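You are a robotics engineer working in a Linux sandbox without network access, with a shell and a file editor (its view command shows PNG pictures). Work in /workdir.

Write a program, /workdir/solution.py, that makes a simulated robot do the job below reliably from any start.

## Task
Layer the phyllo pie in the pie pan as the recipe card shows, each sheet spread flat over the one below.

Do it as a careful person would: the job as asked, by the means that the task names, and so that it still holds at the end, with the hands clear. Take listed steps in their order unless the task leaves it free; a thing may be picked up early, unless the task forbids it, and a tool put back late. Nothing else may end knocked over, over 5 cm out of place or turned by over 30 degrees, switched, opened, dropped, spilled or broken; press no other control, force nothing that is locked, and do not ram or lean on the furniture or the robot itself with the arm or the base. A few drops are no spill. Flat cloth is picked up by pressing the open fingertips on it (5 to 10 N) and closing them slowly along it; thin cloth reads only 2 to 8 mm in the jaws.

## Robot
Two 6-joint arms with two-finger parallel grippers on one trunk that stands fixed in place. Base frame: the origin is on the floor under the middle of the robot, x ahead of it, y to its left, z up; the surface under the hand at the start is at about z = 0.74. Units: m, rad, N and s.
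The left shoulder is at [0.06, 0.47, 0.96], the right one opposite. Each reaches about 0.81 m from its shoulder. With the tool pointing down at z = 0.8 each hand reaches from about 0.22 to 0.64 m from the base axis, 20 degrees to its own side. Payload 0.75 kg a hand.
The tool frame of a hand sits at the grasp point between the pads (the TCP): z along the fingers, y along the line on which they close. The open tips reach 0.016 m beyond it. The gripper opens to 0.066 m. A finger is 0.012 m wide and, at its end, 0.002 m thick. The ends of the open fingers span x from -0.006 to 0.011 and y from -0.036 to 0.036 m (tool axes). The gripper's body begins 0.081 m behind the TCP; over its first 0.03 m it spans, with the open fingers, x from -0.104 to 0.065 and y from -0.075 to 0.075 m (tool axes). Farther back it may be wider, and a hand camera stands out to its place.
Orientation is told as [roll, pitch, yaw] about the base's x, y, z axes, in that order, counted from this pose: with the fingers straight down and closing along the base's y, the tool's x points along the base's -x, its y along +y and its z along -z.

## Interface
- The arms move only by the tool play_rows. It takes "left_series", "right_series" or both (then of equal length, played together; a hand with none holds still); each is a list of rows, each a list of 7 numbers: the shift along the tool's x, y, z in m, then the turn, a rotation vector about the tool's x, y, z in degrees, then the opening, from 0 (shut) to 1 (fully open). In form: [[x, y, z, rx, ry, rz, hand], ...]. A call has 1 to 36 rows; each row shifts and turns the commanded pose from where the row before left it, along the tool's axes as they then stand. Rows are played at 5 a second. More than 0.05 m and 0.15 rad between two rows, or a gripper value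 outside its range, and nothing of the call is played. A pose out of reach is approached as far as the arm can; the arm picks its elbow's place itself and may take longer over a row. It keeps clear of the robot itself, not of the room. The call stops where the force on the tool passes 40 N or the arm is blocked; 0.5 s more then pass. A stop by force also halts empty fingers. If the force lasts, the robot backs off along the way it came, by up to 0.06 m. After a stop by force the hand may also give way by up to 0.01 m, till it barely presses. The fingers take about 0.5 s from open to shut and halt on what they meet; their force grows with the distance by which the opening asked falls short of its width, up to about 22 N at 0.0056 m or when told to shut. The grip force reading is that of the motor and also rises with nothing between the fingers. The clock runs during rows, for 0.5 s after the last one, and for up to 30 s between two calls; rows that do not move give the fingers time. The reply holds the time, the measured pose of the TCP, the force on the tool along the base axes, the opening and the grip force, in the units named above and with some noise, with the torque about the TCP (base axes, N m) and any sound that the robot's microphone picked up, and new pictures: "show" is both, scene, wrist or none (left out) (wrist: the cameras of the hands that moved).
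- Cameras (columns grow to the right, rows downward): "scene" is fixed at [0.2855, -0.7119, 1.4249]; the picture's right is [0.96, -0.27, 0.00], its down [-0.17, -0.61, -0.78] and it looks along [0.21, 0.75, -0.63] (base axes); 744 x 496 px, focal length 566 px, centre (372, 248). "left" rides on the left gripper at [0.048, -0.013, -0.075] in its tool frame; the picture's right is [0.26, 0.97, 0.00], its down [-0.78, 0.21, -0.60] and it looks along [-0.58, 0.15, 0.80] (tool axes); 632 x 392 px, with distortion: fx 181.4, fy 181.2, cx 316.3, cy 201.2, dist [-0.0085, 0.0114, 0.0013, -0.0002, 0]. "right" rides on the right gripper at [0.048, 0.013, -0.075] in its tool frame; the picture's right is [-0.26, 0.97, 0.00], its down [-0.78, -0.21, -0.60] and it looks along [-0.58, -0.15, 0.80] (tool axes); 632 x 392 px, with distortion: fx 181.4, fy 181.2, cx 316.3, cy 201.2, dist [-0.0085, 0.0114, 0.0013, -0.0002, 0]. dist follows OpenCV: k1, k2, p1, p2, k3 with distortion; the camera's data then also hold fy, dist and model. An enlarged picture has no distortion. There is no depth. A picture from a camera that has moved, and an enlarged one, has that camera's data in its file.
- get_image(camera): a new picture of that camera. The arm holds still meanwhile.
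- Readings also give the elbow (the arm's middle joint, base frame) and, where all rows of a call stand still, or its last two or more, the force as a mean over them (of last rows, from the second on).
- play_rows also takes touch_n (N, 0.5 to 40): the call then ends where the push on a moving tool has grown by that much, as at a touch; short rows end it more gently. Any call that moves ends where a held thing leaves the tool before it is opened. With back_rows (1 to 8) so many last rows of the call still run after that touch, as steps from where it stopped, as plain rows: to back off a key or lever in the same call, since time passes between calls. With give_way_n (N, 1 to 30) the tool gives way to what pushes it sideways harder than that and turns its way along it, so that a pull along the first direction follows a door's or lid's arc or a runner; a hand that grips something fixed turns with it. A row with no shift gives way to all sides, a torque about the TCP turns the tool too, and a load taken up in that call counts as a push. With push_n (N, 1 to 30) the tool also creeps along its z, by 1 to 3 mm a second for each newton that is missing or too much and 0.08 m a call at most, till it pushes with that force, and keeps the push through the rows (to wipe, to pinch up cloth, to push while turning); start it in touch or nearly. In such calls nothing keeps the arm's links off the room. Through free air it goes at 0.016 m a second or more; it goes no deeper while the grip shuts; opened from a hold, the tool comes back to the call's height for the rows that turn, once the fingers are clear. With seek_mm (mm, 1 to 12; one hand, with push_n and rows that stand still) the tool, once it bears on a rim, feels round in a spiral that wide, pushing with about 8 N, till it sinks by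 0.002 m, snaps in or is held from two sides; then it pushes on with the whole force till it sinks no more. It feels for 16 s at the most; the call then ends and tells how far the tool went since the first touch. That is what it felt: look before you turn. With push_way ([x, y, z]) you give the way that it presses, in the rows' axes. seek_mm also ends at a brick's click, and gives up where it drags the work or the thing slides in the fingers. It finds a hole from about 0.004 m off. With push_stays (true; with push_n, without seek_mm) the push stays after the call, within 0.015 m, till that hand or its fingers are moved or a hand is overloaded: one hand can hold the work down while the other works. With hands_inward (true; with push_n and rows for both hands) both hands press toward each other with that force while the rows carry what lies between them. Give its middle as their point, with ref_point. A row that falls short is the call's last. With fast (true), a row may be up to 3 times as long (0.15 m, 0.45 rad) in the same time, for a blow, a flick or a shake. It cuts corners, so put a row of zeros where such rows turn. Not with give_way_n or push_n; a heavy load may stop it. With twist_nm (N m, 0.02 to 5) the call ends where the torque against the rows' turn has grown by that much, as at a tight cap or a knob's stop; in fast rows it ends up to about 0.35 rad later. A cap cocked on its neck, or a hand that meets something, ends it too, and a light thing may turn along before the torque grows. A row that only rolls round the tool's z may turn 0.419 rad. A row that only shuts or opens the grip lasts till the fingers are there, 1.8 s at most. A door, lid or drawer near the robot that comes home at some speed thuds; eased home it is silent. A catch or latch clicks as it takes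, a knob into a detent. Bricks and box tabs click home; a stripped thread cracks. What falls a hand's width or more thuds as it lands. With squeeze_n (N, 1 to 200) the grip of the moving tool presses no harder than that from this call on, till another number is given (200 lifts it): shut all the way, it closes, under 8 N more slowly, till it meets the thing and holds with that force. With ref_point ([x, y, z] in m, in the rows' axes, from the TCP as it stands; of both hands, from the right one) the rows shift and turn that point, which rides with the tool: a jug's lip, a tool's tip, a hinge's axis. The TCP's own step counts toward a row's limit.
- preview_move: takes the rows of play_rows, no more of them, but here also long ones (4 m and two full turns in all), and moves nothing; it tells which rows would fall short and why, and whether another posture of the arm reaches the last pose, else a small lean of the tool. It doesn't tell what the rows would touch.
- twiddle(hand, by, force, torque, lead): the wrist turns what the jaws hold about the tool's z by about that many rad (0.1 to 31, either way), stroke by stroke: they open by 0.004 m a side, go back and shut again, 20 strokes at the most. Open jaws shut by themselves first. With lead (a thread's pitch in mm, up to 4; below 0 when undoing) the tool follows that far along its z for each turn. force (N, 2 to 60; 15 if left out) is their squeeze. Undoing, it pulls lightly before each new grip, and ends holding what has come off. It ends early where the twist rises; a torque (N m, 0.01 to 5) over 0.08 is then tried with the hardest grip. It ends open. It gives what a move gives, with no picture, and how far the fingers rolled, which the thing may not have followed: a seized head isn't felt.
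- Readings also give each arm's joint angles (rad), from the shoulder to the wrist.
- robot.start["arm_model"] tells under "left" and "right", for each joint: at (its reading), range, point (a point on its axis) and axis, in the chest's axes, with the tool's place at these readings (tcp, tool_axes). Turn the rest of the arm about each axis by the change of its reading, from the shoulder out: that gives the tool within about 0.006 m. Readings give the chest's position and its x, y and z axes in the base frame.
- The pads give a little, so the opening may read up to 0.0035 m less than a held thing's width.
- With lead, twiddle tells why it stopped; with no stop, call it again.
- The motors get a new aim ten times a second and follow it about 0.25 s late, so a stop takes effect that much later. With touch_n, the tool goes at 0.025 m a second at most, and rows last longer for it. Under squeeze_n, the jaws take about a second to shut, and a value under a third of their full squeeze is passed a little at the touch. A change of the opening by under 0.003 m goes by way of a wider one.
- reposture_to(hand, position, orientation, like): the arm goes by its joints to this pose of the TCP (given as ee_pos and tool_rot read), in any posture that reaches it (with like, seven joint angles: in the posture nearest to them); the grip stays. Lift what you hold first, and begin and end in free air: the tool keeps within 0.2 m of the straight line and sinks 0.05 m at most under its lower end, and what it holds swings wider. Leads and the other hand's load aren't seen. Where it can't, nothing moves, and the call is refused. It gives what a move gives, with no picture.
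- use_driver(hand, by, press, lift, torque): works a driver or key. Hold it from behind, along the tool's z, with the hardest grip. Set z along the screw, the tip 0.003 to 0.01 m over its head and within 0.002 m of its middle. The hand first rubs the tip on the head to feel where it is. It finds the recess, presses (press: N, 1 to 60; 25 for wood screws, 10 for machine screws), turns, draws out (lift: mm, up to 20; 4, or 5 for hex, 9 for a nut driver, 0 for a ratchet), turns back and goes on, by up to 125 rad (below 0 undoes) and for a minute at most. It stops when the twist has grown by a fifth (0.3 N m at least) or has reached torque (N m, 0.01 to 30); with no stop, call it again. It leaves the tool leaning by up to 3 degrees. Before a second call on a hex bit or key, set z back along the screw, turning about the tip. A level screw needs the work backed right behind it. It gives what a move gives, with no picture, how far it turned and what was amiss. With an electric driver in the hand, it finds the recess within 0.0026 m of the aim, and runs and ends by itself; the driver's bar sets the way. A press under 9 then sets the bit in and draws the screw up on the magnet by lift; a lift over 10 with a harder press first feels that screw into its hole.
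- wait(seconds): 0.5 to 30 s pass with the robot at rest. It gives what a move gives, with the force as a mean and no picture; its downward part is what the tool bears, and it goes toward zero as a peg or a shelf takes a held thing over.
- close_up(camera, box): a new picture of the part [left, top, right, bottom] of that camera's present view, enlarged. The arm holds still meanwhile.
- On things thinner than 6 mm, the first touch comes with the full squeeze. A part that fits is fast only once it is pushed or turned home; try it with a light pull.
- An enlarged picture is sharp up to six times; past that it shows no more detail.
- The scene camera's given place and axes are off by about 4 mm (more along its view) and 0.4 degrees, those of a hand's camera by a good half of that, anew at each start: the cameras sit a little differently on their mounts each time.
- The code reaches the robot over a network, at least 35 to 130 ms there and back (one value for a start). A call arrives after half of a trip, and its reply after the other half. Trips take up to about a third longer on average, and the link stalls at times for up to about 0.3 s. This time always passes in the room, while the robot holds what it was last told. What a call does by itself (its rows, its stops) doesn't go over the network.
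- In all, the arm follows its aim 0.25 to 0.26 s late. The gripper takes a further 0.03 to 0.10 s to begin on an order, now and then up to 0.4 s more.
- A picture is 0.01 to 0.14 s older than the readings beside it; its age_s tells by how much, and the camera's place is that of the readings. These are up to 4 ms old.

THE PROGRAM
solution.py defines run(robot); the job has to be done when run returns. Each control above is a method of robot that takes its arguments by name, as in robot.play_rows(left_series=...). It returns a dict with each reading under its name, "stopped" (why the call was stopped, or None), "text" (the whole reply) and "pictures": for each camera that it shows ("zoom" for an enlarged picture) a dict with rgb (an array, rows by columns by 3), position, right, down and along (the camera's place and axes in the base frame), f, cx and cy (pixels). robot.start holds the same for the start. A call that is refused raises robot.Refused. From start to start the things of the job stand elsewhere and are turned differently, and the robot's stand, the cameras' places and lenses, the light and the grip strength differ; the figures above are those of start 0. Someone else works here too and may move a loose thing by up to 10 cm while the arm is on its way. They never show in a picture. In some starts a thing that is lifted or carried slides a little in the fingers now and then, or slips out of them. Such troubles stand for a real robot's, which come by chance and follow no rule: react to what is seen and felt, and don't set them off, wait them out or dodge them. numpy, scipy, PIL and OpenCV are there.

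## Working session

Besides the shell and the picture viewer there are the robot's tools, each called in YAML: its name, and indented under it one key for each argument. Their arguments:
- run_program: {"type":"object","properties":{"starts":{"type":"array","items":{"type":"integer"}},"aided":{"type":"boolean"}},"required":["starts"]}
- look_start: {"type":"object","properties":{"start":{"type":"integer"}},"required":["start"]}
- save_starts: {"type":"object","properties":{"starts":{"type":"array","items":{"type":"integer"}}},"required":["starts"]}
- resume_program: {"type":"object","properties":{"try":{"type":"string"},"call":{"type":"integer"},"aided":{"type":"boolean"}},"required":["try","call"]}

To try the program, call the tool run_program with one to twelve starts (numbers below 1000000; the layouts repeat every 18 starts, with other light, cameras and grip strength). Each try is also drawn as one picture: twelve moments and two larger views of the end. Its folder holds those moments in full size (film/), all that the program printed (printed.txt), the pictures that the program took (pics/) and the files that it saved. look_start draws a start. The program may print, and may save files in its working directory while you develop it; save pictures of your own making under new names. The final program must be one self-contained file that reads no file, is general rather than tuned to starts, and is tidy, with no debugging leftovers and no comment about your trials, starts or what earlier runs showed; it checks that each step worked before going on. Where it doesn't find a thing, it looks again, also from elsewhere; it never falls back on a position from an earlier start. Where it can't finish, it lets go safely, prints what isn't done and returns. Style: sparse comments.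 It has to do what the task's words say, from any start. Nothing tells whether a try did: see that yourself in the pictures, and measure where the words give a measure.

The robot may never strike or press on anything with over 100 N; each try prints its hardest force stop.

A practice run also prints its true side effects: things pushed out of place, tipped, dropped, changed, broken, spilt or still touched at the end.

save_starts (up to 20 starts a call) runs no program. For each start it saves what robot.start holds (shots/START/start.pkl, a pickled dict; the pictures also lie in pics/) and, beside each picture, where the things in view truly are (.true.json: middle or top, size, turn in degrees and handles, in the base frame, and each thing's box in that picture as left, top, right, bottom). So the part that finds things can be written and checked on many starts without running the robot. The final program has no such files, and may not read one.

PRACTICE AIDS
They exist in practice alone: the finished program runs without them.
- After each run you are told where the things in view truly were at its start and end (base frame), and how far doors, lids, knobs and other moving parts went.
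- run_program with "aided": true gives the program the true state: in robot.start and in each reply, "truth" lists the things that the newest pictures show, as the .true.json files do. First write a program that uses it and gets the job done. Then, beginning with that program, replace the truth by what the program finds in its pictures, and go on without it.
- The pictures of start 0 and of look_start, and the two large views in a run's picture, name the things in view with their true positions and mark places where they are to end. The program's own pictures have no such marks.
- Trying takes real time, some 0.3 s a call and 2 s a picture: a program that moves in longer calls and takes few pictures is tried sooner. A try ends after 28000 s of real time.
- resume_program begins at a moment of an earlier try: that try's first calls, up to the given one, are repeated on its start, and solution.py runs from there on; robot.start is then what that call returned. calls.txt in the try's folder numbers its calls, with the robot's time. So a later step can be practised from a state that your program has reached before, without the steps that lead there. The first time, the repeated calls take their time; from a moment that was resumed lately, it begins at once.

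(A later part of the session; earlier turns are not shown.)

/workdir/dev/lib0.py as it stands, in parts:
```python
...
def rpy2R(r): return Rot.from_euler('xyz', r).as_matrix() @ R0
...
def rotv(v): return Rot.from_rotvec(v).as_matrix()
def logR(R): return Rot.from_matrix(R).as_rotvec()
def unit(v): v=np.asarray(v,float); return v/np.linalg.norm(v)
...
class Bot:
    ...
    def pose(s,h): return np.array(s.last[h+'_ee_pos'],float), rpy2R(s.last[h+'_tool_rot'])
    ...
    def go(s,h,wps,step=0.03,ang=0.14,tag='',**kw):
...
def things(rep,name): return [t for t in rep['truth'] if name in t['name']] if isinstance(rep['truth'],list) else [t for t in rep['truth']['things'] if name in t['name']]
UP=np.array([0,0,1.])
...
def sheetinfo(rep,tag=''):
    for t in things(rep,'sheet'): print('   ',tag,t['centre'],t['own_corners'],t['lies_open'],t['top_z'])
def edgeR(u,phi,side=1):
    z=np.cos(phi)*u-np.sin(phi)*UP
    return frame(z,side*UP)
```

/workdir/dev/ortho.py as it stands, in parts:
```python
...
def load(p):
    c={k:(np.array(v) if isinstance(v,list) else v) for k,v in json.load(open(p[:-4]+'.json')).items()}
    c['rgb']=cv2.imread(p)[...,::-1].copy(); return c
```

View /workdir/pics/a.png

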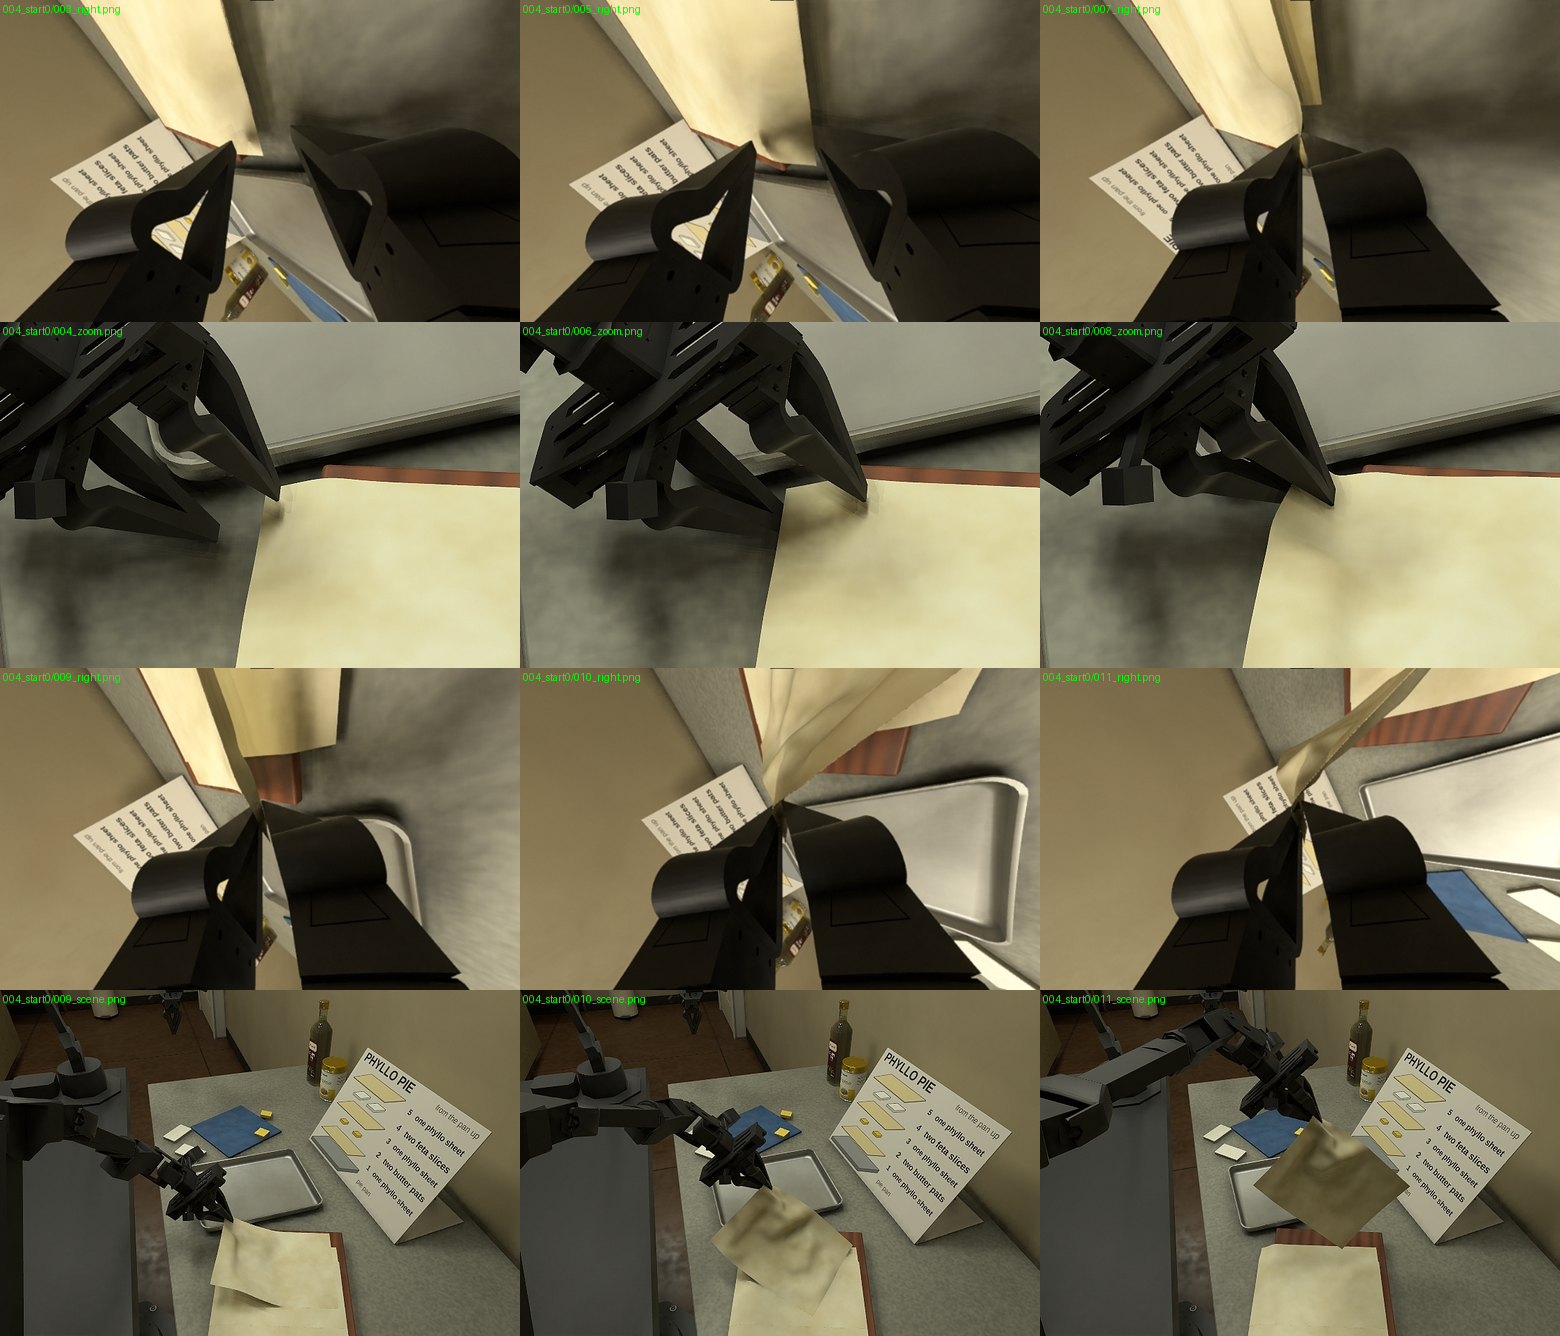

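```bash
cd /workdir; cat >> dev/lib0.py <<'E'
SH={'left':np.array([0.06,0.47,0.96]),'right':np.array([0.06,-0.47,0.96])}
def ik(h,p,R):
    d=np.asarray(p)-0.1997*R[:,2]-SH[h]; az=np.arctan2(d[1],d[0]); r=np.linalg.norm(d)
    L1,L2=0.3059,0.300; rr=min(r,L1+L2-1e-4)
    pol=np.arccos(d[2]/r); a1=np.arccos((L1*L1+rr*rr-L2*L2)/(2*L1*rr)); a2=np.arccos((L2*L2+rr*rr-L1*L1)/(2*L2*rr))
    q1=pol-a1-0.197; f=pol+a2
    M=Rot.from_euler('ZY',[az,f]).as_matrix().T@R
    q4,q5,q6=Rot.from_matrix(M).as_euler('ZYZ')
    s=1 if h=='right' else -1
    return np.array([s*az,q1,0,f-q1,s*q4,q5,s*q6]),r
def rz(a): return rotv([0,0,a])
E
cat > dev/truth.py <<'E'
import json,numpy as np
def layout(s):
    T={}
    for c in ['scene','left','right']:
        for t in json.load(open(f'/workdir/shots/{s}/pics/000_{c}.true.json'))['things']:
            T[(t['name'],tuple(t['centre']))]=t
    return list(T.values())
E
cat > dev/t1.py <<'E'
import sys; sys.path.insert(0,'dev')
from lib0 import *; from truth import *
print(ik('right',[0.2748, -0.0876, 1.053],rpy2R([-0.014, 0.009, 0.005])),ik('left',[0.398, 0.2222, 0.97],rpy2R([0.01, 0.012, -0.004])))
for s in range(18):
    L=layout(s); sh=sorted([t for t in L if 'sheet' in t['name']],key=lambda t:-t['centre'][1]); pan=[t for t in L if 'pan' in t['name']][0]
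    o=f'{s:2d} '
    for t in (sh[0],sh[2]):
        k=np.array(t['own_corners']); u=unit((k[3]-k[0])*[1,1,0]); v=np.cross(UP,u)
        o+=f' K {k[0][:2]}'
        for side in (-1,1):
            R=edgeR(u,np.radians(45),side); q,r=ik('right',k[0]+0.015*(u-v)-0.016*R[:,2],R); o+=f' {np.degrees(q[4:]).round()}'
    a=np.radians((pan['yaw']+180)%180-90); u=np.array([np.cos(a),np.sin(a),0]); v=np.cross(UP,u)
    K=np.array(pan['centre'])-0.106*u-0.074*v; o+=f' | {K[:2]}'
    for side in (1,-1):
        R=edgeR(u,np.radians(55),side); q,r=ik('right',K-0.016*R[:,2],R); o+=f' {np.degrees(q[4:]).round()}'
    print(o,round(r,3))
E
python3 dev/t1.py | sed 's/\. / /g; s/  */ /g'
cat > dev/e3.py <<'E'
def run(robot):
    b=Bot(robot)
    D=rpy2R([0,0,0])
    b.go('left',[([0.35,0.5,1.0],D)])
    u=np.array([1.,0,0])
    b.go('right',[([0.36,-0.2,0.95],edgeR(u,np.radians(60),-1),0.5)])
    first=True
    for side in (-1,1):
      for az in (0,-45,-70,30):
        for phi in (35,45,55,65,75):
            R=edgeR(rz(np.radians(az))@u,np.radians(phi),side)
            wps=[(np.array([0.38,-0.2,0.95]),edgeR(u,np.radians(70),-1)),(np.array([0.38,-0.2,0.95]),rpy2R([0,-0.3,0])),(np.array([0.38,-0.2,0.95]),R)]+[(np.array([x,-0.2,0.765])-0.016*R[:,2],R) for x in np.arange(0.38,0.215,-0.01)]
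            rows,_,_=b.rows('right',wps,step=1,ang=9)
            try:
                r=robot.preview_move(right_series=rows)
                print(side,az,phi,r['text'][:500] )
                if first: print(r.keys()); first=False
            except robot.Refused as e: print('refused',e)
E
cat dev/lib0.py dev/e3.py > solution.py
```

```text
(array([1.0586, 0.2884, 0 , 1.2086, 0.0009, 1.6612, 1.0536]), np.float64(0.5300452511568072)) (array([ 0.6331, 0.2414, 0 , 1.5556, -0.001 , 1.3602, 0.6293]), np.float64(0.4714141656558221))
 0 K [ 0.363 -0.14 ] [-65 51 44.] [ -65 51 -136.] K [ 0.341 -0.206] [-74 47 56.] [ -74 47 -124.] | [ 0.3573 -0.0778] [ -57 39 -160.] [-57 39 20.] 0.428
 1 K [ 0.292 -0.074] [-59 56 42.] [ -59 56 -138.] K [ 0.277 -0.142] [-65 51 53.] [ -65 51 -127.] | [0.302 0.0195] [ -43 57 -164.] [-43 57 16.] 0.515
 2 K [ 0.396 -0.195] [-72 46 47.] [ -72 46 -133.] K [ 0.371 -0.26 ] [-84 43 60.] [ -84 43 -120.] | [ 0.349 -0.108] [ -61 37 -154.] [-61 37 26.] 0.399
 3 K [ 0.356 -0.266] [-151 36 84.] [-151 36 -96.] K [ 0.376 -0.333] [-173 38 89.] [-173 38 -91.] | [ 0.4126 -0.1087] [ -60 33 -165.] [-60 33 15.] 0.425
 4 K [ 0.309 -0.114] [-87 39 51.] [ -87 39 -129.] K [ 0.317 -0.184] [-104 38 65.] [-104 38 -115.] | [0.3425 0.0127] [ -44 52 -169.] [-44 52 11.] 0.513
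 5 K [ 0.26 -0.21] [-94 43 72.] [ -94 43 -108.] K [ 0.263 -0.279] [-111 44 86.] [-111 44 -94.] | [ 0.366 -0.126] [ -64 34 -154.] [-64 34 26.] 0.391
 6 K [ 0.382 -0.105] [-57 57 38.] [ -57 57 -142.] K [ 0.354 -0.169] [-64 52 48.] [ -64 52 -132.] | [ 0.3133 -0.0238] [ -50 46 -162.] [-50 46 18.] 0.464
 7 K [ 0.306 -0.199] [-124 37 75.] [-124 37 -105.] K [ 0.326 -0.266] [-146 40 85.] [-146 40 -95.] | [ 0.3363 -0.0457] [ -55 39 -163.] [-55 39 17.] 0.44
 8 K [ 0.411 -0.193] [-95 35 51.] [ -95 35 -129.] K [ 0.407 -0.262] [-113 34 65.] [-113 34 -115.] | [ 0.3975 -0.1093] [ -58 36 -161.] [-58 36 19.] 0.424
 9 K [ 0.336 -0.094] [-64 52 41.] [ -64 52 -139.] K [ 0.321 -0.162] [-72 47 52.] [ -72 47 -128.] | [ 0.3873 -0.0288] [ -49 43 -171.] [-49 43 9.] 0.485
10 K [ 0.41 -0.072] [-57 56 30.] [ -57 56 -150.] K [ 0.387 -0.138] [-65 51 41.] [ -65 51 -139.] | [0.4198 0.0245] [ -39 59 -179.] [-39 59 1.] 0.563
11 K [ 0.37 -0.207] [-130 32 71.] [-130 32 -109.] K [ 0.388 -0.275] [-152 33 81.] [-152 33 -99.] | [ 0.3686 -0.0457] [ -52 41 -166.] [-52 41 14.] 0.46
12 K [ 0.332 -0.022] [-54 61 32.] [ -54 61 -148.] K [ 0.315 -0.09 ] [-60 54 42.] [ -60 54 -138.] | [0.294 0.049] [ -42 57 -169.] [-42 57 11.] 0.532
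13 K [ 0.32 -0.065] [-89 35 43.] [ -89 35 -137.] K [ 0.339 -0.133] [-108 32 57.] [-108 32 -123.] | [0.3391 0.0966] [-36 73 179.] [-36 73 -1.] 0.597
14 K [ 0.344 -0.095] [-70 47 41.] [ -70 47 -139.] K [ 0.336 -0.164] [-81 43 53.] [ -81 43 -127.] | [0.3937 0.0145] [ -41 58 -173.] [-41 58 7.] 0.545
15 K [ 0.275 -0.172] [-106 39 69.] [-106 39 -111.] K [ 0.291 -0.24 ] [-126 40 82.] [-126 40 -98.] | [0.3331 0.0046] [ -44 53 -166.] [-44 53 14.] 0.507
16 K [ 0.293 -0.114] [-77 44 50.] [ -77 44 -130.] K [ 0.293 -0.184] [-90 42 63.] [ -90 42 -117.] | [0.3796 0.0033] [ -45 47 -175.] [-45 47 5.] 0.509
17 K [ 0.315 -0.243] [-97 41 70.] [ -97 41 -110.] K [ 0.308 -0.313] [-116 43 85.] [-116 43 -95.] | [ 0.2988 -0.1355] [ -60 40 -142.] [-60 40 38.] 0.368
```

run_program:
  starts: [0]
  aided: true

```text
start 0: the program ran to its end; ended at 8 s after 42 calls; force stops 0; side effects: none; picture: runs/005_start0/film.png
truly, at the start (base frame, m): half phyllo sheet middle [0.427, -0.329, 0.77], its own corners [[0.341, -0.206, 0.763], [0.284, -0.375, 0.763], [0.513, -0.452, 0.77], [0.57, -0.283, 0.77]], 100% lying open; half phyllo sheet middle [0.438, -0.296, 0.77], its own corners [[0.352, -0.173, 0.762], [0.295, -0.342, 0.763], [0.524, -0.419, 0.771], [0.581, -0.25, 0.77]], 100% lying open; half phyllo sheet middle [0.449, -0.263, 0.77], its own corners [[0.363, -0.14, 0.762], [0.306, -0.309, 0.764], [0.536, -0.386, 0.771], [0.592, -0.217, 0.77]], 100% lying open; butter pat middle [0.549, 0.219, 0.753], turned -139.0 degrees; butter pat middle [0.591, 0.322, 0.749], turned 65.0 degrees; feta slice middle [0.332, 0.189, 0.745], turned 46.0 degrees; feta slice middle [0.307, 0.293, 0.745], turned -49.0 degrees; pie pan middle [0.462, -0.002, 0.752], turned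 -89.0 degrees; filling board middle [0.48, 0.271, 0.744], turned -65.0 degrees; dough board middle [0.457, -0.302, 0.755], turned -109.0 degrees
truly, at the end (base frame, m): half phyllo sheet middle [0.427, -0.329, 0.77], its own corners [[0.341, -0.206, 0.763], [0.284, -0.375, 0.763], [0.513, -0.452, 0.77], [0.57, -0.283, 0.77]], 100% lying open; half phyllo sheet middle [0.438, -0.296, 0.77], its own corners [[0.352, -0.173, 0.762], [0.295, -0.342, 0.763], [0.524, -0.419, 0.771], [0.581, -0.25, 0.77]], 100% lying open; half phyllo sheet middle [0.449, -0.263, 0.77], its own corners [[0.363, -0.14, 0.762], [0.306, -0.309, 0.764], [0.536, -0.386, 0.771], [0.592, -0.217, 0.77]], 100% lying open; butter pat middle [0.549, 0.219, 0.753], turned -139.0 degrees; butter pat middle [0.591, 0.322, 0.749], turned 65.0 degrees; feta slice middle [0.332, 0.189, 0.745], turned 46.0 degrees; feta slice middle [0.307, 0.293, 0.745], turned -49.0 degrees; pie pan middle [0.462, -0.002, 0.752], turned -89.0 degrees; dough board middle [0.457, -0.302, 0.755], turned -109.0 degrees; filling board middle [0.48, 0.271, 0.744], turned -65.0 degrees
by [-0.105, 0.297, -0.419] rad about the base axes)
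1 -70 45 right hand would fall short: row 3, 4, 5, 6, 7, 8, 9, 10, 11, 12, 13, 14, 15, 16, 17, 18, 19, 20 (row 3: joint 6 at its end (1 is at the shoulder); short by 0.001 m and 0.925 rad; no clear posture reaches the last pose from here; it does with the tool turned by [-0.07, 0.175, -0.175] rad about the base axes)
1 -70 55 right hand would fall short: row 3, 4, 5, 6, 7, 8, 9, 10, 11, 12, 13, 14, 15, 16, 17, 18, 19, 20 (row 3: joint 6 at its end (1 is at the shoulder); short by 0.002 m and 0.838 rad; no clear posture reaches the last pose from here; it does with the tool turned by [-0.07, 0.209, -0.14] rad about the base axes)
1 -70 65 right hand would fall short: row 3, 4, 5, 6, 7, 8, 9, 10, 11, 12, 13, 14, 15, 16, 17, 18, 19, 20 (row 3: joint 6 at its end (1 is at the shoulder); short by 0.002 m and 0.75 rad; no clear posture reaches the last pose from here; it does with the tool turned by [-0.087, 0.227, -0.105] rad about the base axes)
1 -70 75 right hand would fall short: row 3, 4, 5, 6, 7, 8, 9, 10, 11, 12, 13, 14, 15, 16, 17, 18, 19, 20 (row 3: joint 6 at its end (1 is at the shoulder); short by 0.001 m and 0.646 rad; no clear posture reaches the last pose from here; it does with the tool turned by [0.244, 0.087, 0.0] rad about the base axes)
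1 30 35 right hand would fall short: row 3, 4, 5, 6, 7, 8, 9, 10, 11, 12, 13, 14, 15, 16, 17, 18, 19, 20 (row 3: joint 6 at its end (1 is at the shoulder); short by 0.002 m and 0.122 rad; no clear posture reaches the last pose from here)
1 30 45 right hand would fall short: row 4, 5, 6, 7, 8, 9, 10, 11, 12, 13, 14, 15, 16, 17, 18, 19, 20 (row 4: joint 6 at its end (1 is at the shoulder); short by 0.132 m and 0.017 rad; no clear posture reaches the last pose from here)
1 30 55 right hand would fall short: row 4, 5, 6, 7, 8, 9, 10, 11, 12, 13, 14, 15, 16, 17, 18, 19, 20 (row 4: joint 6 at its end (1 is at the shoulder); short by 0.054 m and 0.0 rad; no clear posture reaches the last pose from here)
1 30 65 right hand would fall short: row 13, 14, 15, 16, 17, 18, 19, 20 (row 13: joint 6 at its end (1 is at the shoulder); short by 0.011 m and 0.017 rad; no clear posture reaches the last pose from here)
1 30 75 right hand would fall short: row 16, 17, 18, 19, 20 (row 16: the arm would meet the robot's body; short by 0.004 m and 0.0 rad; no clear posture reaches the last pose from here; it does with the tool turned by [-0.262, 0.454, 0.0] rad about the base axes)
```

```bash
cd /workdir; python3 - <<'E'
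import re
for l in open('runs/005_start0/printed.txt'):
    m=re.match(r'(-?1) (-?\d+) (\d+) (.*)',l)
    if not m: continue
    r=re.search(r'\(row (\d+): ([^;]*)',l)
    print(m[1],m[2],m[3], (f"x={0.38-0.01*(int(r[1])-4):.2f} {r[2][:40]}" if r else m[4][:60]), end=' || ' if m[3]!='75' else '\n')
E
```

```text
-1 0 35 x=0.33 the arm would meet the robot's body || -1 0 45 x=0.30 the arm would meet the robot's body || -1 0 55 x=0.29 the arm would meet the robot's body || -1 0 65 x=0.28 the arm would meet the robot's body || -1 0 75 x=0.23 the arm would meet the robot's body
-1 -45 35 x=0.29 the arm would meet the robot's body || -1 -45 45 x=0.27 the arm would meet the robot's body || -1 -45 55 x=0.27 the arm would meet the robot's body || -1 -45 65 x=0.26 the arm would meet the robot's body || -1 -45 75 x=0.23 the arm would meet the robot's body
-1 -70 35 x=0.26 the arm would meet the robot's body || -1 -70 45 x=0.26 the arm would meet the robot's body || -1 -70 55 x=0.24 the arm would meet the robot's body || -1 -70 65 x=0.22 the arm would meet the robot's body || -1 -70 75 every row is in reach
-1 30 35 x=0.33 the arm would meet the robot's body || -1 30 45 x=0.30 the arm would meet the robot's body || -1 30 55 x=0.29 the arm would meet the robot's body || -1 30 65 x=0.27 the arm would meet the robot's body || -1 30 75 x=0.26 the arm would meet the robot's body
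1 0 35 x=0.39 joint 6 at its end (1 is at the shoulder || 1 0 45 x=0.39 joint 6 at its end (1 is at the shoulder || 1 0 55 x=0.38 joint 6 at its end (1 is at the shoulder || 1 0 65 x=0.38 joint 6 at its end (1 is at the shoulder || 1 0 75 x=0.25 joint 6 at its end (1 is at the shoulder
1 -45 35 x=0.39 joint 6 at its end (1 is at the shoulder || 1 -45 45 x=0.39 joint 6 at its end (1 is at the shoulder || 1 -45 55 x=0.39 joint 6 at its end (1 is at the shoulder || 1 -45 65 x=0.39 joint 6 at its end (1 is at the shoulder || 1 -45 75 x=0.39 joint 6 at its end (1 is at the shoulder
1 -70 35 x=0.39 joint 6 at its end (1 is at the shoulder || 1 -70 45 x=0.39 joint 6 at its end (1 is at the shoulder || 1 -70 55 x=0.39 joint 6 at its end (1 is at the shoulder || 1 -70 65 x=0.39 joint 6 at its end (1 is at the shoulder || 1 -70 75 x=0.39 joint 6 at its end (1 is at the shoulder
1 30 35 x=0.39 joint 6 at its end (1 is at the shoulder || 1 30 45 x=0.38 joint 6 at its end (1 is at the shoulder || 1 30 55 x=0.38 joint 6 at its end (1 is at the shoulder || 1 30 65 x=0.29 joint 6 at its end (1 is at the shoulder || 1 30 75 x=0.26 the arm would meet the robot's body
```

```bash
cd /workdir; cat >> dev/lib0.py <<'E'
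def ee(a): return np.array([np.cos(a),np.sin(a),0.])
def edge(az,pitch):
    e=ee(az); z=np.cos(pitch)*e-np.sin(pitch)*UP; y=-(np.sin(pitch)*e+np.cos(pitch)*UP)
    return np.column_stack([np.cross(y,z),y,z])
def box(x,y,z): return np.array(np.meshgrid(np.linspace(*x,3),np.linspace(*y,7),np.linspace(*z,3))).reshape(3,-1).T
BODY=np.vstack([box((-.02,.025),(-.075,.075),(-.105,-.081)),box((-.104,-.02),(-.025,.025),(-.125,-.081)),box((.03,.065),(-.005,.03),(-.1,-.07)),box((-.03,.03),(-.03,.03),(-.2,-.1)),box((-.015,.03),(-.06,.06),(-.08,-.045))])
def clear(p,R):
    P=p+BODY@R.T; dx=P[:,0]-0.172; dz=P[:,2]-0.83
    d=np.where((dx>0)&(dz>0),np.hypot(dx,dz),np.maximum(dx,dz))
    return d.min(),P[:,2].min()
rad=np.radians
E
cat > dev/t2.py <<'E'
import sys; sys.path.insert(0,'dev')
from lib0 import *; from truth import *
for az in (0,-45,-70,30):
    o=[]
    for phi in (35,45,55,65,75):
        R=edge(rad(az),rad(phi)); xs=[x for x in np.arange(0.38,0.2,-0.002) if clear(np.array([x,-0.2,0.765])-0.016*R[:,2],R)[0]<0]
        o.append(round(xs[0],3) if xs else None)
    print(az,[float(x) if x else x for x in o])
for s in range(18):
    L=layout(s); sh=sorted([t for t in L if 'sheet' in t['name']],key=lambda t:-t['centre'][1]); pan=[t for t in L if 'pan' in t['name']][0]
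    o=f'{s:2d} '
    for a in (36,50,65):
      o+=f' ||a={a}'
      for t in (sh[0],):
        k=np.array(t['own_corners']); d=k[3]-k[0]; y=np.arctan2(d[1],d[0])
        cl=[]
        for phi in (45,55,65):
            R=edge(y-rad(a),rad(phi)); n=-R[:,1]; p=k[0]*[1,1,0]+0.75*UP+n*0.025-0.016*R[:,2]-0.008*ee(y-rad(a)); cl.append(int(clear(p,R)[0]*1000))
        o+=f' cl{cl}'
        q,r=ik('right',p,R); o+=f' q6 {np.degrees(q[6])%360:.0f}'
      y=rad((pan['yaw']+180)%180-90); u=ee(y); v=np.cross(UP,u)
      K=np.array(pan['centre'])-0.11*u-0.078*v; K[2]=0.765
      R=edge(y+rad(a-180),rad(180-55)); p=K-0.016*R[:,2]; q,r=ik('right',p,R); o+=f' put {np.degrees(q[4]):.0f} {np.degrees(q[5]):.0f} {np.degrees(q[6])%360:.0f} cl{clear(p,R)[0]*1000:.0f}'
    print(o)
E
python3 dev/t2.py
```

```text
0 [0.314, 0.31, 0.302, 0.28, 0.25]
-45 [0.296, 0.29, 0.282, 0.266, 0.248]
-70 [0.27, 0.268, 0.258, 0.232, 0.226]
30 [0.336, 0.302, 0.294, 0.276, 0.246]
 0  ||a=36 cl[83, 93, 104] q6 36 put -86 12 193 cl62 ||a=50 cl[96, 102, 110] q6 45 put -140 2 232 cl80 ||a=65 cl[115, 118, 120] q6 55 put 90 10 346 cl97
 1  ||a=36 cl[9, 22, 33] q6 39 put -56 28 178 cl1 ||a=50 cl[19, 28, 38] q6 48 put -57 16 166 cl15 ||a=65 cl[36, 41, 45] q6 59 put -28 6 122 cl39
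 2  ||a=36 cl[118, 127, 137] q6 34 put -103 12 211 cl52 ||a=50 cl[131, 137, 144] q6 42 put -168 6 260 cl70 ||a=65 cl[152, 153, 155] q6 52 put 108 11 326 cl89
 3  ||a=36 cl[53, 63, 77] q6 20 put -85 6 184 cl118 ||a=50 cl[61, 70, 82] q6 27 put 87 5 356 cl137 ||a=65 cl[72, 83, 95] q6 34 put 74 16 353 cl152
 4  ||a=36 cl[12, 21, 34] q6 26 put -53 23 169 cl44 ||a=50 cl[24, 33, 44] q6 35 put -45 12 147 cl60 ||a=65 cl[32, 41, 53] q6 44 put 18 8 69 cl81
 5  ||a=36 cl[-29, -18, -4] q6 40 put -113 10 218 cl69 ||a=50 cl[-17, -9, 2] q6 47 put 168 6 280 cl87 ||a=65 cl[-8, 0, 7] q6 54 put 102 13 328 cl105
 6  ||a=36 cl[106, 114, 124] q6 36 put -69 18 184 cl18 ||a=50 cl[120, 125, 131] q6 46 put -75 7 176 cl36 ||a=65 cl[142, 142, 143] q6 57 put 73 4 11 cl55
 7  ||a=36 cl[4, 14, 28] q6 26 put -78 11 184 cl47 ||a=50 cl[12, 21, 34] q6 33 put -85 1 177 cl67 ||a=65 cl[23, 35, 46] q6 41 put 79 11 356 cl80
 8  ||a=36 cl[115, 131, 142] q6 21 put -89 10 193 cl99 ||a=50 cl[130, 140, 151] q6 30 put 153 2 296 cl115 ||a=65 cl[143, 149, 157] q6 39 put 85 12 348 cl134
 9  ||a=36 cl[53, 64, 76] q6 34 put -55 15 161 cl92 ||a=50 cl[62, 70, 81] q6 44 put -17 6 110 cl110 ||a=65 cl[79, 84, 88] q6 54 put 51 12 26 cl126
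10  ||a=36 cl[131, 140, 151] q6 29 put -40 27 153 cl117 ||a=50 cl[143, 149, 156] q6 39 put -26 18 126 cl131 ||a=65 cl[163, 165, 167] q6 50 put 10 16 76 cl153
11  ||a=36 cl[68, 78, 92] q6 16 put -67 13 174 cl74 ||a=50 cl[78, 87, 98] q6 25 put -31 3 124 cl93 ||a=65 cl[88, 98, 111] q6 33 put 67 10 10 cl109
12  ||a=36 cl[50, 60, 74] q6 34 put -51 27 170 cl-3 ||a=50 cl[60, 68, 78] q6 44 put -46 16 152 cl15 ||a=65 cl[78, 82, 86] q6 55 put -4 9 95 cl36
13  ||a=36 cl[18, 28, 42] q6 17 put -38 36 156 cl39 ||a=50 cl[27, 36, 48] q6 26 put -31 25 137 cl54 ||a=65 cl[37, 49, 61] q6 36 put -7 19 99 cl77
14  ||a=36 cl[59, 67, 78] q6 30 put -46 27 162 cl90 ||a=50 cl[65, 75, 86] q6 39 put -36 17 140 cl103 ||a=65 cl[80, 85, 93] q6 49 put 5 12 84 cl125
15  ||a=36 cl[-25, -9, 1] q6 31 put -56 24 175 cl33 ||a=50 cl[-15, -6, 8] q6 38 put -54 13 158 cl48 ||a=65 cl[-1, 8, 20] q6 46 put 5 6 84 cl71
16  ||a=36 cl[1, 10, 23] q6 33 put -47 18 155 cl85 ||a=50 cl[10, 23, 35] q6 41 put -18 10 112 cl104 ||a=65 cl[22, 31, 39] q6 50 put 38 13 41 cl119
17  ||a=36 cl[29, 38, 49] q6 37 put -104 20 224 cl-3 ||a=50 cl[36, 46, 58] q6 44 put -140 14 244 cl11 ||a=65 cl[50, 56, 64] q6 52 put 163 12 281 cl34
```

```bash
cd /workdir; cat >> dev/lib0.py <<'E'
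def settle(b,h,p,R,tol=0.0012,n=3,**kw):
    for i in range(n):
        pm,Rm=b.pose(h); e=p-pm
        if np.linalg.norm(e)<tol: break
        b.go(h,[(b.cmd[h][0]+e,rotv(0.7*logR(R@Rm.T))@b.cmd[h][1]),(None,None)],tag='  settle',**kw)
def tipR(tip,R,w=0.,lower=True): return np.asarray(tip)-0.016*R[:,2]-R[:,1]*w/2
def short(rep):
    for t in things(rep,'sheet'):
        print('    ',t['centre'],t['own_corners'],t['lies_open'])
def inpan(rep,pan):
    y=rad((pan['yaw']+180)%180-90); u=ee(y); v=np.cross(UP,u)
    for t in things(rep,'sheet'):
        k=np.array(t['own_corners'])-pan['centre']
        if abs(k.mean(0)@v)<0.12:
            d=k[3]-k[0]+k[2]-k[1]
            print('   INPAN',(np.c_[k@u,k@v,k[:,2]+0.012]*1000).round().astype(int).tolist(),'mid',(np.array([k.mean(0)@u,k.mean(0)@v])*1000).round(),'ang',round(np.degrees(np.arctan2(d@v,d@u)),1),t['lies_open'])
E
cat > dev/e4.py <<'E'
def run(robot):
    b=Bot(robot); cam=robot.start['pictures']['scene']
    D=rpy2R([0,0,0]); H='right'
    pan=things(robot.start,'pan')[0]; py=rad((pan['yaw']+180)%180-90); pu=ee(py); pv=np.cross(UP,pu); pc=np.array(pan['centre'])*[1,1,0]
    b.go('left',[([0.36,0.45,1.05],rpy2R([0,0,rad(-40)]))])
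    sheets=sorted(things(robot.start,'sheet'),key=lambda t:-t['centre'][1])
    for i in range(2):
        if i: sh=min(things(robot.get_image(camera='scene'),'sheet'),key=lambda t:np.linalg.norm(np.array(t['centre'])-sheets[i]['centre']))
        else: sh=sheets[0]
        k=np.array(sh['own_corners']); d=k[3]-k[0]; y=np.arctan2(d[1],d[0]); K=k[0]*[1,1,0]
        a=rad(50); az=y-a; e=ee(az); dg=ee(y-rad(45))
        R=edge(az,rad(55)); w=0.05
        b.go(H,[(tipR(K-0.01*e+0.88*UP,R,w),R,w/0.066)])
        p=tipR(K-0.008*e+0.75*UP,R,w)
        b.go(H,[(p,R)],step=0.02); settle(b,H,p,R)
        off=b.cmd[H][0]-b.pose(H)[0]
        b.go(H,[(tipR(K+0.010*dg+0.75*UP,R,w)+off,R)],step=0.006,show='wrist')
        b.go(H,[(tipR(K+0.016*dg+0.768*UP,R,w*0.7)+off,R,w*0.7/0.066,3),(tipR(K+0.018*dg+0.776*UP,R,0)+off,R,0,5),(None,None,0,2)],show='both')
        short(b.last)
        T=K+0.018*dg
        L=0.28
        hang=np.array([0.42,np.clip(T[1],-0.2,0),1.08])
        wp=[(tipR(T+0.80*UP,R),R),(tipR(T+0.03*e+0.90*UP,R),R),(tipR(hang,edge(az,rad(75))),edge(az,rad(75)))]
        b.go(H,wp,step=0.02,show='both'); short(b.last)
        az2=py+a-np.pi
        R2=edge(az2,rad(105))
        b.go(H,[(tipR(hang,edge((az+az2)/2,rad(90))),edge((az+az2)/2,rad(90))),(tipR(hang,R2),R2)],ang=0.1,show='both'); short(b.last)
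        Tn=pc-0.121*pu-0.089*pv+0.018*ee(py+rad(45)); dg=ee(py+rad(36))
        for j,(s,h,ph) in enumerate([(0.17,0.31,25),(0.19,0.25,25),(0.16,0.19,35),(0.10,0.13,50),(0.04,0.075,60),(0.0,0.03,70)]):
            R2=edge(az2,rad(180-ph)); p=tipR(Tn+s*dg+(0.745+h)*UP,R2)
            q,r=ik(H,p,R2); print('ik',np.degrees(q).round(),round(r,3))
            if r>0.595:
                dd=unit(p-0.2*R2[:,2]-SH[H]); p=p-dd*(r-0.595)
            b.go(H,[(p,R2)],step=0.015,show='both'); inpan(b.last,pan)
        settle(b,H,p,R2)
        b.go(H,[(None,None,0.4,3)],show='both'); inpan(b.last,pan)
        b.go(H,[(b.cmd[H][0]-0.025*ee(py+a)+0.015*UP,None),(b.cmd[H][0]-0.025*ee(py+a)+0.15*UP,None)],step=0.015,show='both'); inpan(b.last,pan)
        robot.get_image(camera='left')
        b.go(H,[([0.38,-0.2,1.0],rpy2R([0,0,0.5]))])
E
cat dev/lib0.py dev/e4.py > solution.py
```

```text
(no output)
```

run_program:
  starts: [0,13]
  aided: true

```text
start 0: the program ran to its end; ended at 81 s after 44 calls; force stops 0; side effects: none; picture: runs/006_start0/film.png
truly, at the start (base frame, m): half phyllo sheet middle [0.427, -0.329, 0.77], its own corners [[0.341, -0.206, 0.763], [0.284, -0.375, 0.763], [0.513, -0.452, 0.77], [0.57, -0.283, 0.77]], 100% lying open; half phyllo sheet middle [0.438, -0.296, 0.77], its own corners [[0.352, -0.173, 0.762], [0.295, -0.342, 0.763], [0.524, -0.419, 0.771], [0.581, -0.25, 0.77]], 100% lying open; half phyllo sheet middle [0.449, -0.263, 0.77], its own corners [[0.363, -0.14, 0.762], [0.306, -0.309, 0.764], [0.536, -0.386, 0.771], [0.592, -0.217, 0.77]], 100% lying open; butter pat middle [0.549, 0.219, 0.753], turned -139.0 degrees; butter pat middle [0.591, 0.322, 0.749], turned 65.0 degrees; feta slice middle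 [0.332, 0.189, 0.745], turned 46.0 degrees; feta slice middle [0.307, 0.293, 0.745], turned -49.0 degrees; pie pan middle [0.462, -0.002, 0.752], turned -89.0 degrees; filling board middle [0.48, 0.271, 0.744], turned -65.0 degrees; dough board middle [0.457, -0.302, 0.755], turned -109.0 degrees
truly, at the end (base frame, m): half phyllo sheet middle [0.423, -0.328, 0.769], its own corners [[0.343, -0.207, 0.749], [0.284, -0.375, 0.752], [0.509, -0.451, 0.77], [0.566, -0.282, 0.77]], 100% lying open; half phyllo sheet middle [0.419, -0.285, 0.767], its own corners [[0.346, -0.163, 0.74], [0.283, -0.329, 0.74], [0.5, -0.41, 0.771], [0.563, -0.244, 0.77]], 100% lying open; half phyllo sheet middle [0.426, -0.005, 0.751], its own corners [[0.339, -0.111, 0.753], [0.381, 0.002, 0.744], [0.5, 0.102, 0.744], [0.505, -0.065, 0.744]], 76% lying open; butter pat middle [0.549, 0.219, 0.753], turned -139.0 degrees; butter pat middle [0.591, 0.322, 0.749], turned 65.0 degrees; feta slice middle [0.332, 0.189, 0.745], turned 46.0 degrees; feta slice middle [0.307, 0.293, 0.745], turned -49.0 degrees; pie pan middle [0.463, -0.002, 0.752], turned -89.0 degrees; dough board middle [0.457, -0.302, 0.755], turned -109.0 degrees; filling board middle [0.48, 0.271, 0.744], turned -65.0 degrees
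.102, 0.744], [0.505, -0.065, 0.744]] 0.76
ik [48. 22.  0. 82. 14. 12. 75.] 0.495
 right t=64.8 n=14 p=[0.4677 0.0154 1.0827] err=[-14.0179   4.5109  20.9381] rot=[-0.7 -1.5  2.2] F=[-2.5, -3.1, -0.5] w=0.0001 g=16.8 stop=None
   INPAN [[-125, -107, 13], [-81, 5, 4], [40, 103, 4], [42, -64, 4]] mid [-31. -15.] ang 26.1 0.76
ik [47. 29.  0. 82. 38.  5. 51.] 0.495
 right t=66.4 n=5 p=[0.4842 0.0309 1.0249] err=[-13.4906   7.9746  23.1381] rot=[-0.4 -1.5  2.6] F=[-3.1, -2.4, 0.3] w=0.0001 g=16.6 stop=None
   INPAN [[-125, -107, 13], [-81, 5, 4], [40, 103, 4], [42, -64, 4]] mid [-31. -15.] ang 26.1 0.76
ik [48. 29.  0. 87. 15.  9. 74.] 0.478
 right t=68.0 n=5 p=[0.4683 0.0111 0.9701] err=[-6.3091  5.1453 25.9228] rot=[ 0.3 -2.2  1.9] F=[1.2, 0.0, 0.9] w=0.0001 g=16.8 stop=None
   INPAN [[-125, -107, 13], [-81, 5, 4], [40, 103, 4], [42, -64, 4]] mid [-31. -15.] ang 26.1 0.76
ik [50. 28.  0. 94.  2. 18. 87.] 0.454
 right t=69.8 n=6 p=[ 0.4265 -0.023   0.9018] err=[-1.9668  4.9612 14.5433] rot=[-0.6 -1.4  2.1] F=[2.7, 5.1, -1.6] w=0.0001 g=17.0 stop=None
   INPAN [[-125, -107, 13], [-81, 5, 4], [40, 103, 4], [42, -64, 4]] mid [-31. -15.] ang 26.1 0.76
ik [ 52.  27.   0. 103.  -1.  20.  92.] 0.422
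 right t=71.5 n=6 p=[ 0.3819 -0.0594  0.8482] err=[-0.0864  2.8946 14.3436] rot=[-0.4 -1.7  2. ] F=[3.2, 3.5, -2.0] w=0.0001 g=17.1 stop=None
   INPAN [[-125, -107, 13], [-81, 5, 4], [40, 103, 4], [42, -64, 4]] mid [-31. -15.] ang 26.1 0.76
ik [ 53.  30.   0. 105.  -2.  25.  94.] 0.416
 right t=72.9 n=4 p=[ 0.357  -0.0803  0.8158] err=[ 5.3683  4.1029 25.7649] rot=[ 0.6 -2.7  2. ] F=[1.2, 0.4, 1.4] w=0.0001 g=17.4 stop=None
   INPAN [[-125, -107, 13], [-81, 5, 4], [40, 103, 4], [42, -64, 4]] mid [-31. -15.] ang 26.1 0.76
  settle right t=73.9 n=2 p=[ 0.3513 -0.0844  0.7895] err=[ 5.0366  4.1057 25.2298] rot=[ 0.2 -2.5  1.9] F=[0.6, 0.7, 2.0] w=0.0001 g=17.8 stop=None
 right t=75.5 n=3 p=[ 0.3508 -0.0843  0.7891] err=[ 4.5366  4.2057 24.8298] rot=[ 0.3 -2.2  1.7] F=[-0.1, 0.3, 1.1] w=0.0262 g=0.1 stop=None
   INPAN [[-125, -107, 13], [-81, 5, 4], [40, 103, 4], [42, -64, 4]] mid [-31. -15.] ang 26.1 0.76
 right t=78.5 n=12 p=[ 0.3289 -0.1092  0.9231] err=[-1.6304 -1.2656  8.8298] rot=[-1.1 -1.2  1.6] F=[0.8, 0.7, -3.6] w=0.0262 g=0.1 stop=None
   INPAN [[-125, -107, 13], [-81, 5, 4], [40, 103, 4], [42, -64, 4]] mid [-31. -15.] ang 26.1 0.76
 right t=81.0 n=9 p=[ 0.376  -0.1954  1.021 ] err=[-4.   4.6 21. ] rot=[ 0.1 -1.8  1.9] F=[-2.7, -2.9, -2.5] w=0.0262 g=0.1 stop=None

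start 13: the program ran to its end; ended at 86 s after 46 calls; force stops 2, the hardest at 57 N; side effects: pie sheet on the floor; picture: runs/006_start13/film.png
truly, at the start (base frame, m): half phyllo sheet middle [0.479, -0.186, 0.77], its own corners [[0.339, -0.133, 0.763], [0.387, -0.304, 0.763], [0.62, -0.238, 0.77], [0.572, -0.067, 0.77]], 100% lying open; half phyllo sheet middle [0.47, -0.152, 0.77], its own corners [[0.33, -0.099, 0.762], [0.378, -0.27, 0.763], [0.611, -0.205, 0.771], [0.562, -0.033, 0.77]], 100% lying open; half phyllo sheet middle [0.46, -0.118, 0.77], its own corners [[0.32, -0.065, 0.762], [0.368, -0.236, 0.764], [0.601, -0.171, 0.771], [0.553, 0.0, 0.77]], 100% lying open; butter pat middle [0.391, 0.333, 0.753], turned -59.0 degrees; butter pat middle [0.378, 0.539, 0.749], turned 2.0 degrees; feta slice middle [0.311, 0.43, 0.753], turned 143.0 degrees; feta slice middle [0.435, 0.435, 0.753], turned -124.0 degrees; pie pan middle [0.45, 0.163, 0.752], turned -94.0 degrees; dough board middle [0.489, -0.146, 0.755], turned -74.0 degrees; filling board middle [0.372, 0.423, 0.744], turned -91.0 degrees
truly, at the end (base frame, m): half phyllo sheet middle [0.474, -0.187, 0.768], its own corners [[0.341, -0.127, 0.75], [0.384, -0.3, 0.748], [0.612, -0.244, 0.77], [0.57, -0.071, 0.77]], 100% lying open; half phyllo sheet middle [0.464, -0.156, 0.769], its own corners [[0.342, -0.093, 0.744], [0.372, -0.266, 0.747], [0.6, -0.218, 0.771], [0.563, -0.044, 0.77]], 100% lying open; half phyllo sheet middle [0.341, -0.611, 0.011], its own corners [[0.389, -0.638, 0.046], [0.309, -0.714, 0.006], [0.249, -0.5, 0.0], [0.353, -0.581, 0.0]], 73% lying open; butter pat middle [0.391, 0.333, 0.753], turned -59.0 degrees; butter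 pat middle [0.378, 0.539, 0.749], turned 2.0 degrees; feta slice middle [0.311, 0.43, 0.753], turned 143.0 degrees; feta slice middle [0.435, 0.435, 0.753], turned -124.0 degrees; pie pan middle [0.448, 0.176, 0.752], turned -98.0 degrees; dough board middle [0.491, -0.147, 0.755], turned -75.0 degrees; filling board middle [0.372, 0.423, 0.744], turned -91.0 degrees
]] 1.0
     [0.464, -0.156, 0.769] [[0.336, -0.092, 0.749], [0.371, -0.265, 0.746], [0.6, -0.218, 0.771], [0.564, -0.044, 0.77]] 1.0
     [0.439, -0.08, 0.991] [[0.382, -0.084, 1.088], [0.386, -0.192, 1.036], [0.48, -0.11, 0.854], [0.431, 0.046, 0.921]] 0.31
ik [ 61.  60.   0.  13. -20.  44. 111.] 0.616
 right t=64.0 n=19 p=[ 0.1777 -0.107   0.9417] err=[-283.1457 -263.2298 -113.5741] rot=[-32.9  -0.8  93.1] F=[3.1, 3.9, -1.3] w=0.0014 g=33.4 stop=None
ik [ 60.  66.   0.  13. -21.  38. 113.] 0.618
 right t=65.6 n=5 p=[ 0.1882 -0.1103  0.8904] err=[-288.1668 -275.2838 -106.6084] rot=[-32.2  -2.6  92.9] F=[0.9, 1.3, 1.5] w=0.0014 g=32.9 stop=None
ik [ 61.  67.   0.  17. -18.  44. 112.] 0.605
 right t=67.0 n=4 p=[ 0.2138 -0.1413  0.8497] err=[-244.574  -302.3244  -92.8098] rot=[-31.9  -2.4  92.7] F=[0.6, -0.7, 2.6] w=0.0014 g=33.4 stop=None
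ik [ 63.  57.   0.  40. -15.  46. 114.] 0.587
 right t=68.6 n=5 p=[ 0.2526 -0.196   0.8183] err=[-161.7317 -336.0602  -68.9567] rot=[-31.6  -1.4  93.2] F=[1.9, 2.1, -0.8] w=0.0014 g=33.6 stop=None
ik [ 65.  52.   0.  55. -13.  45. 116.] 0.562
 right t=70.4 n=6 p=[ 0.3039 -0.2537  0.8031] err=[ -61.1359 -363.6084  -30.7564] rot=[-31.6  -2.6  92.7] F=[0.5, 0.4, 2.5] w=0.0014 g=33.0 stop=None
ik [ 66.  54.   0.  57.  -9.  50. 115.] 0.559
 right t=71.9 n=4 p=[ 0.3399 -0.2936  0.7809] err=[   7.0302 -384.1299   -9.1351] rot=[-31.6  -2.6  92.6] F=[0.4, 0.7, 2.0] w=0.0014 g=33.3 stop=None
  settle right t=73.3 n=14 p=[ 0.2636 -0.3025  0.7577] err=[ -62.2396 -777.1599  -41.4702] rot=[-50.2  -6.1 139.4] F=[6.4, 0.7, 31.8] w=0.0014 g=33.4 stop=None
  settle right t=74.1 n=15 p=[ 0.2635 -0.3025  0.7577] err=[ -131.6094 -1170.1898   -73.8052] rot=[  51.5    6.2 -147.1] F=[6.7, 0.1, 30.4] w=0.0014 g=33.1 stop=None
  settle right t=77.6 n=15 p=[ 0.3424 -0.6525  0.7591] err=[ -122.0792 -1913.2197  -104.7403] rot=[  46.5    9.4 -147.2] F=[1.6, -0.8, 0.7] w=0.0014 g=33.0 stop=stopped in row 15 (right hand): the force on the tool passed its limit at 40 N (the readings are from after the stop); the commanded pose is now the measured one
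 right t=78.8 n=3 p=[ 0.3421 -0.6524  0.759 ] err=[-0.3  0.1 -0.1] rot=[-0.  -0.1  0.3] F=[1.7, -0.9, -1.1] w=0.0265 g=0.1 stop=None
 right t=81.8 n=12 p=[ 0.3236 -0.6495  0.8944] err=[ -1.4335  20.9835 -14.7   ] rot=[2.8 2.2 1.7] F=[0.8, 12.7, -12.2] w=0.0265 g=0.0 stop=None
 right t=85.9 n=17 p=[ 0.3728 -0.2028  0.9936] err=[-7.2 -2.8 -6.4] rot=[-1.   0.1 -0.1] F=[-3.1, -3.4, -1.9] w=0.0265 g=0.1 stop=None
```

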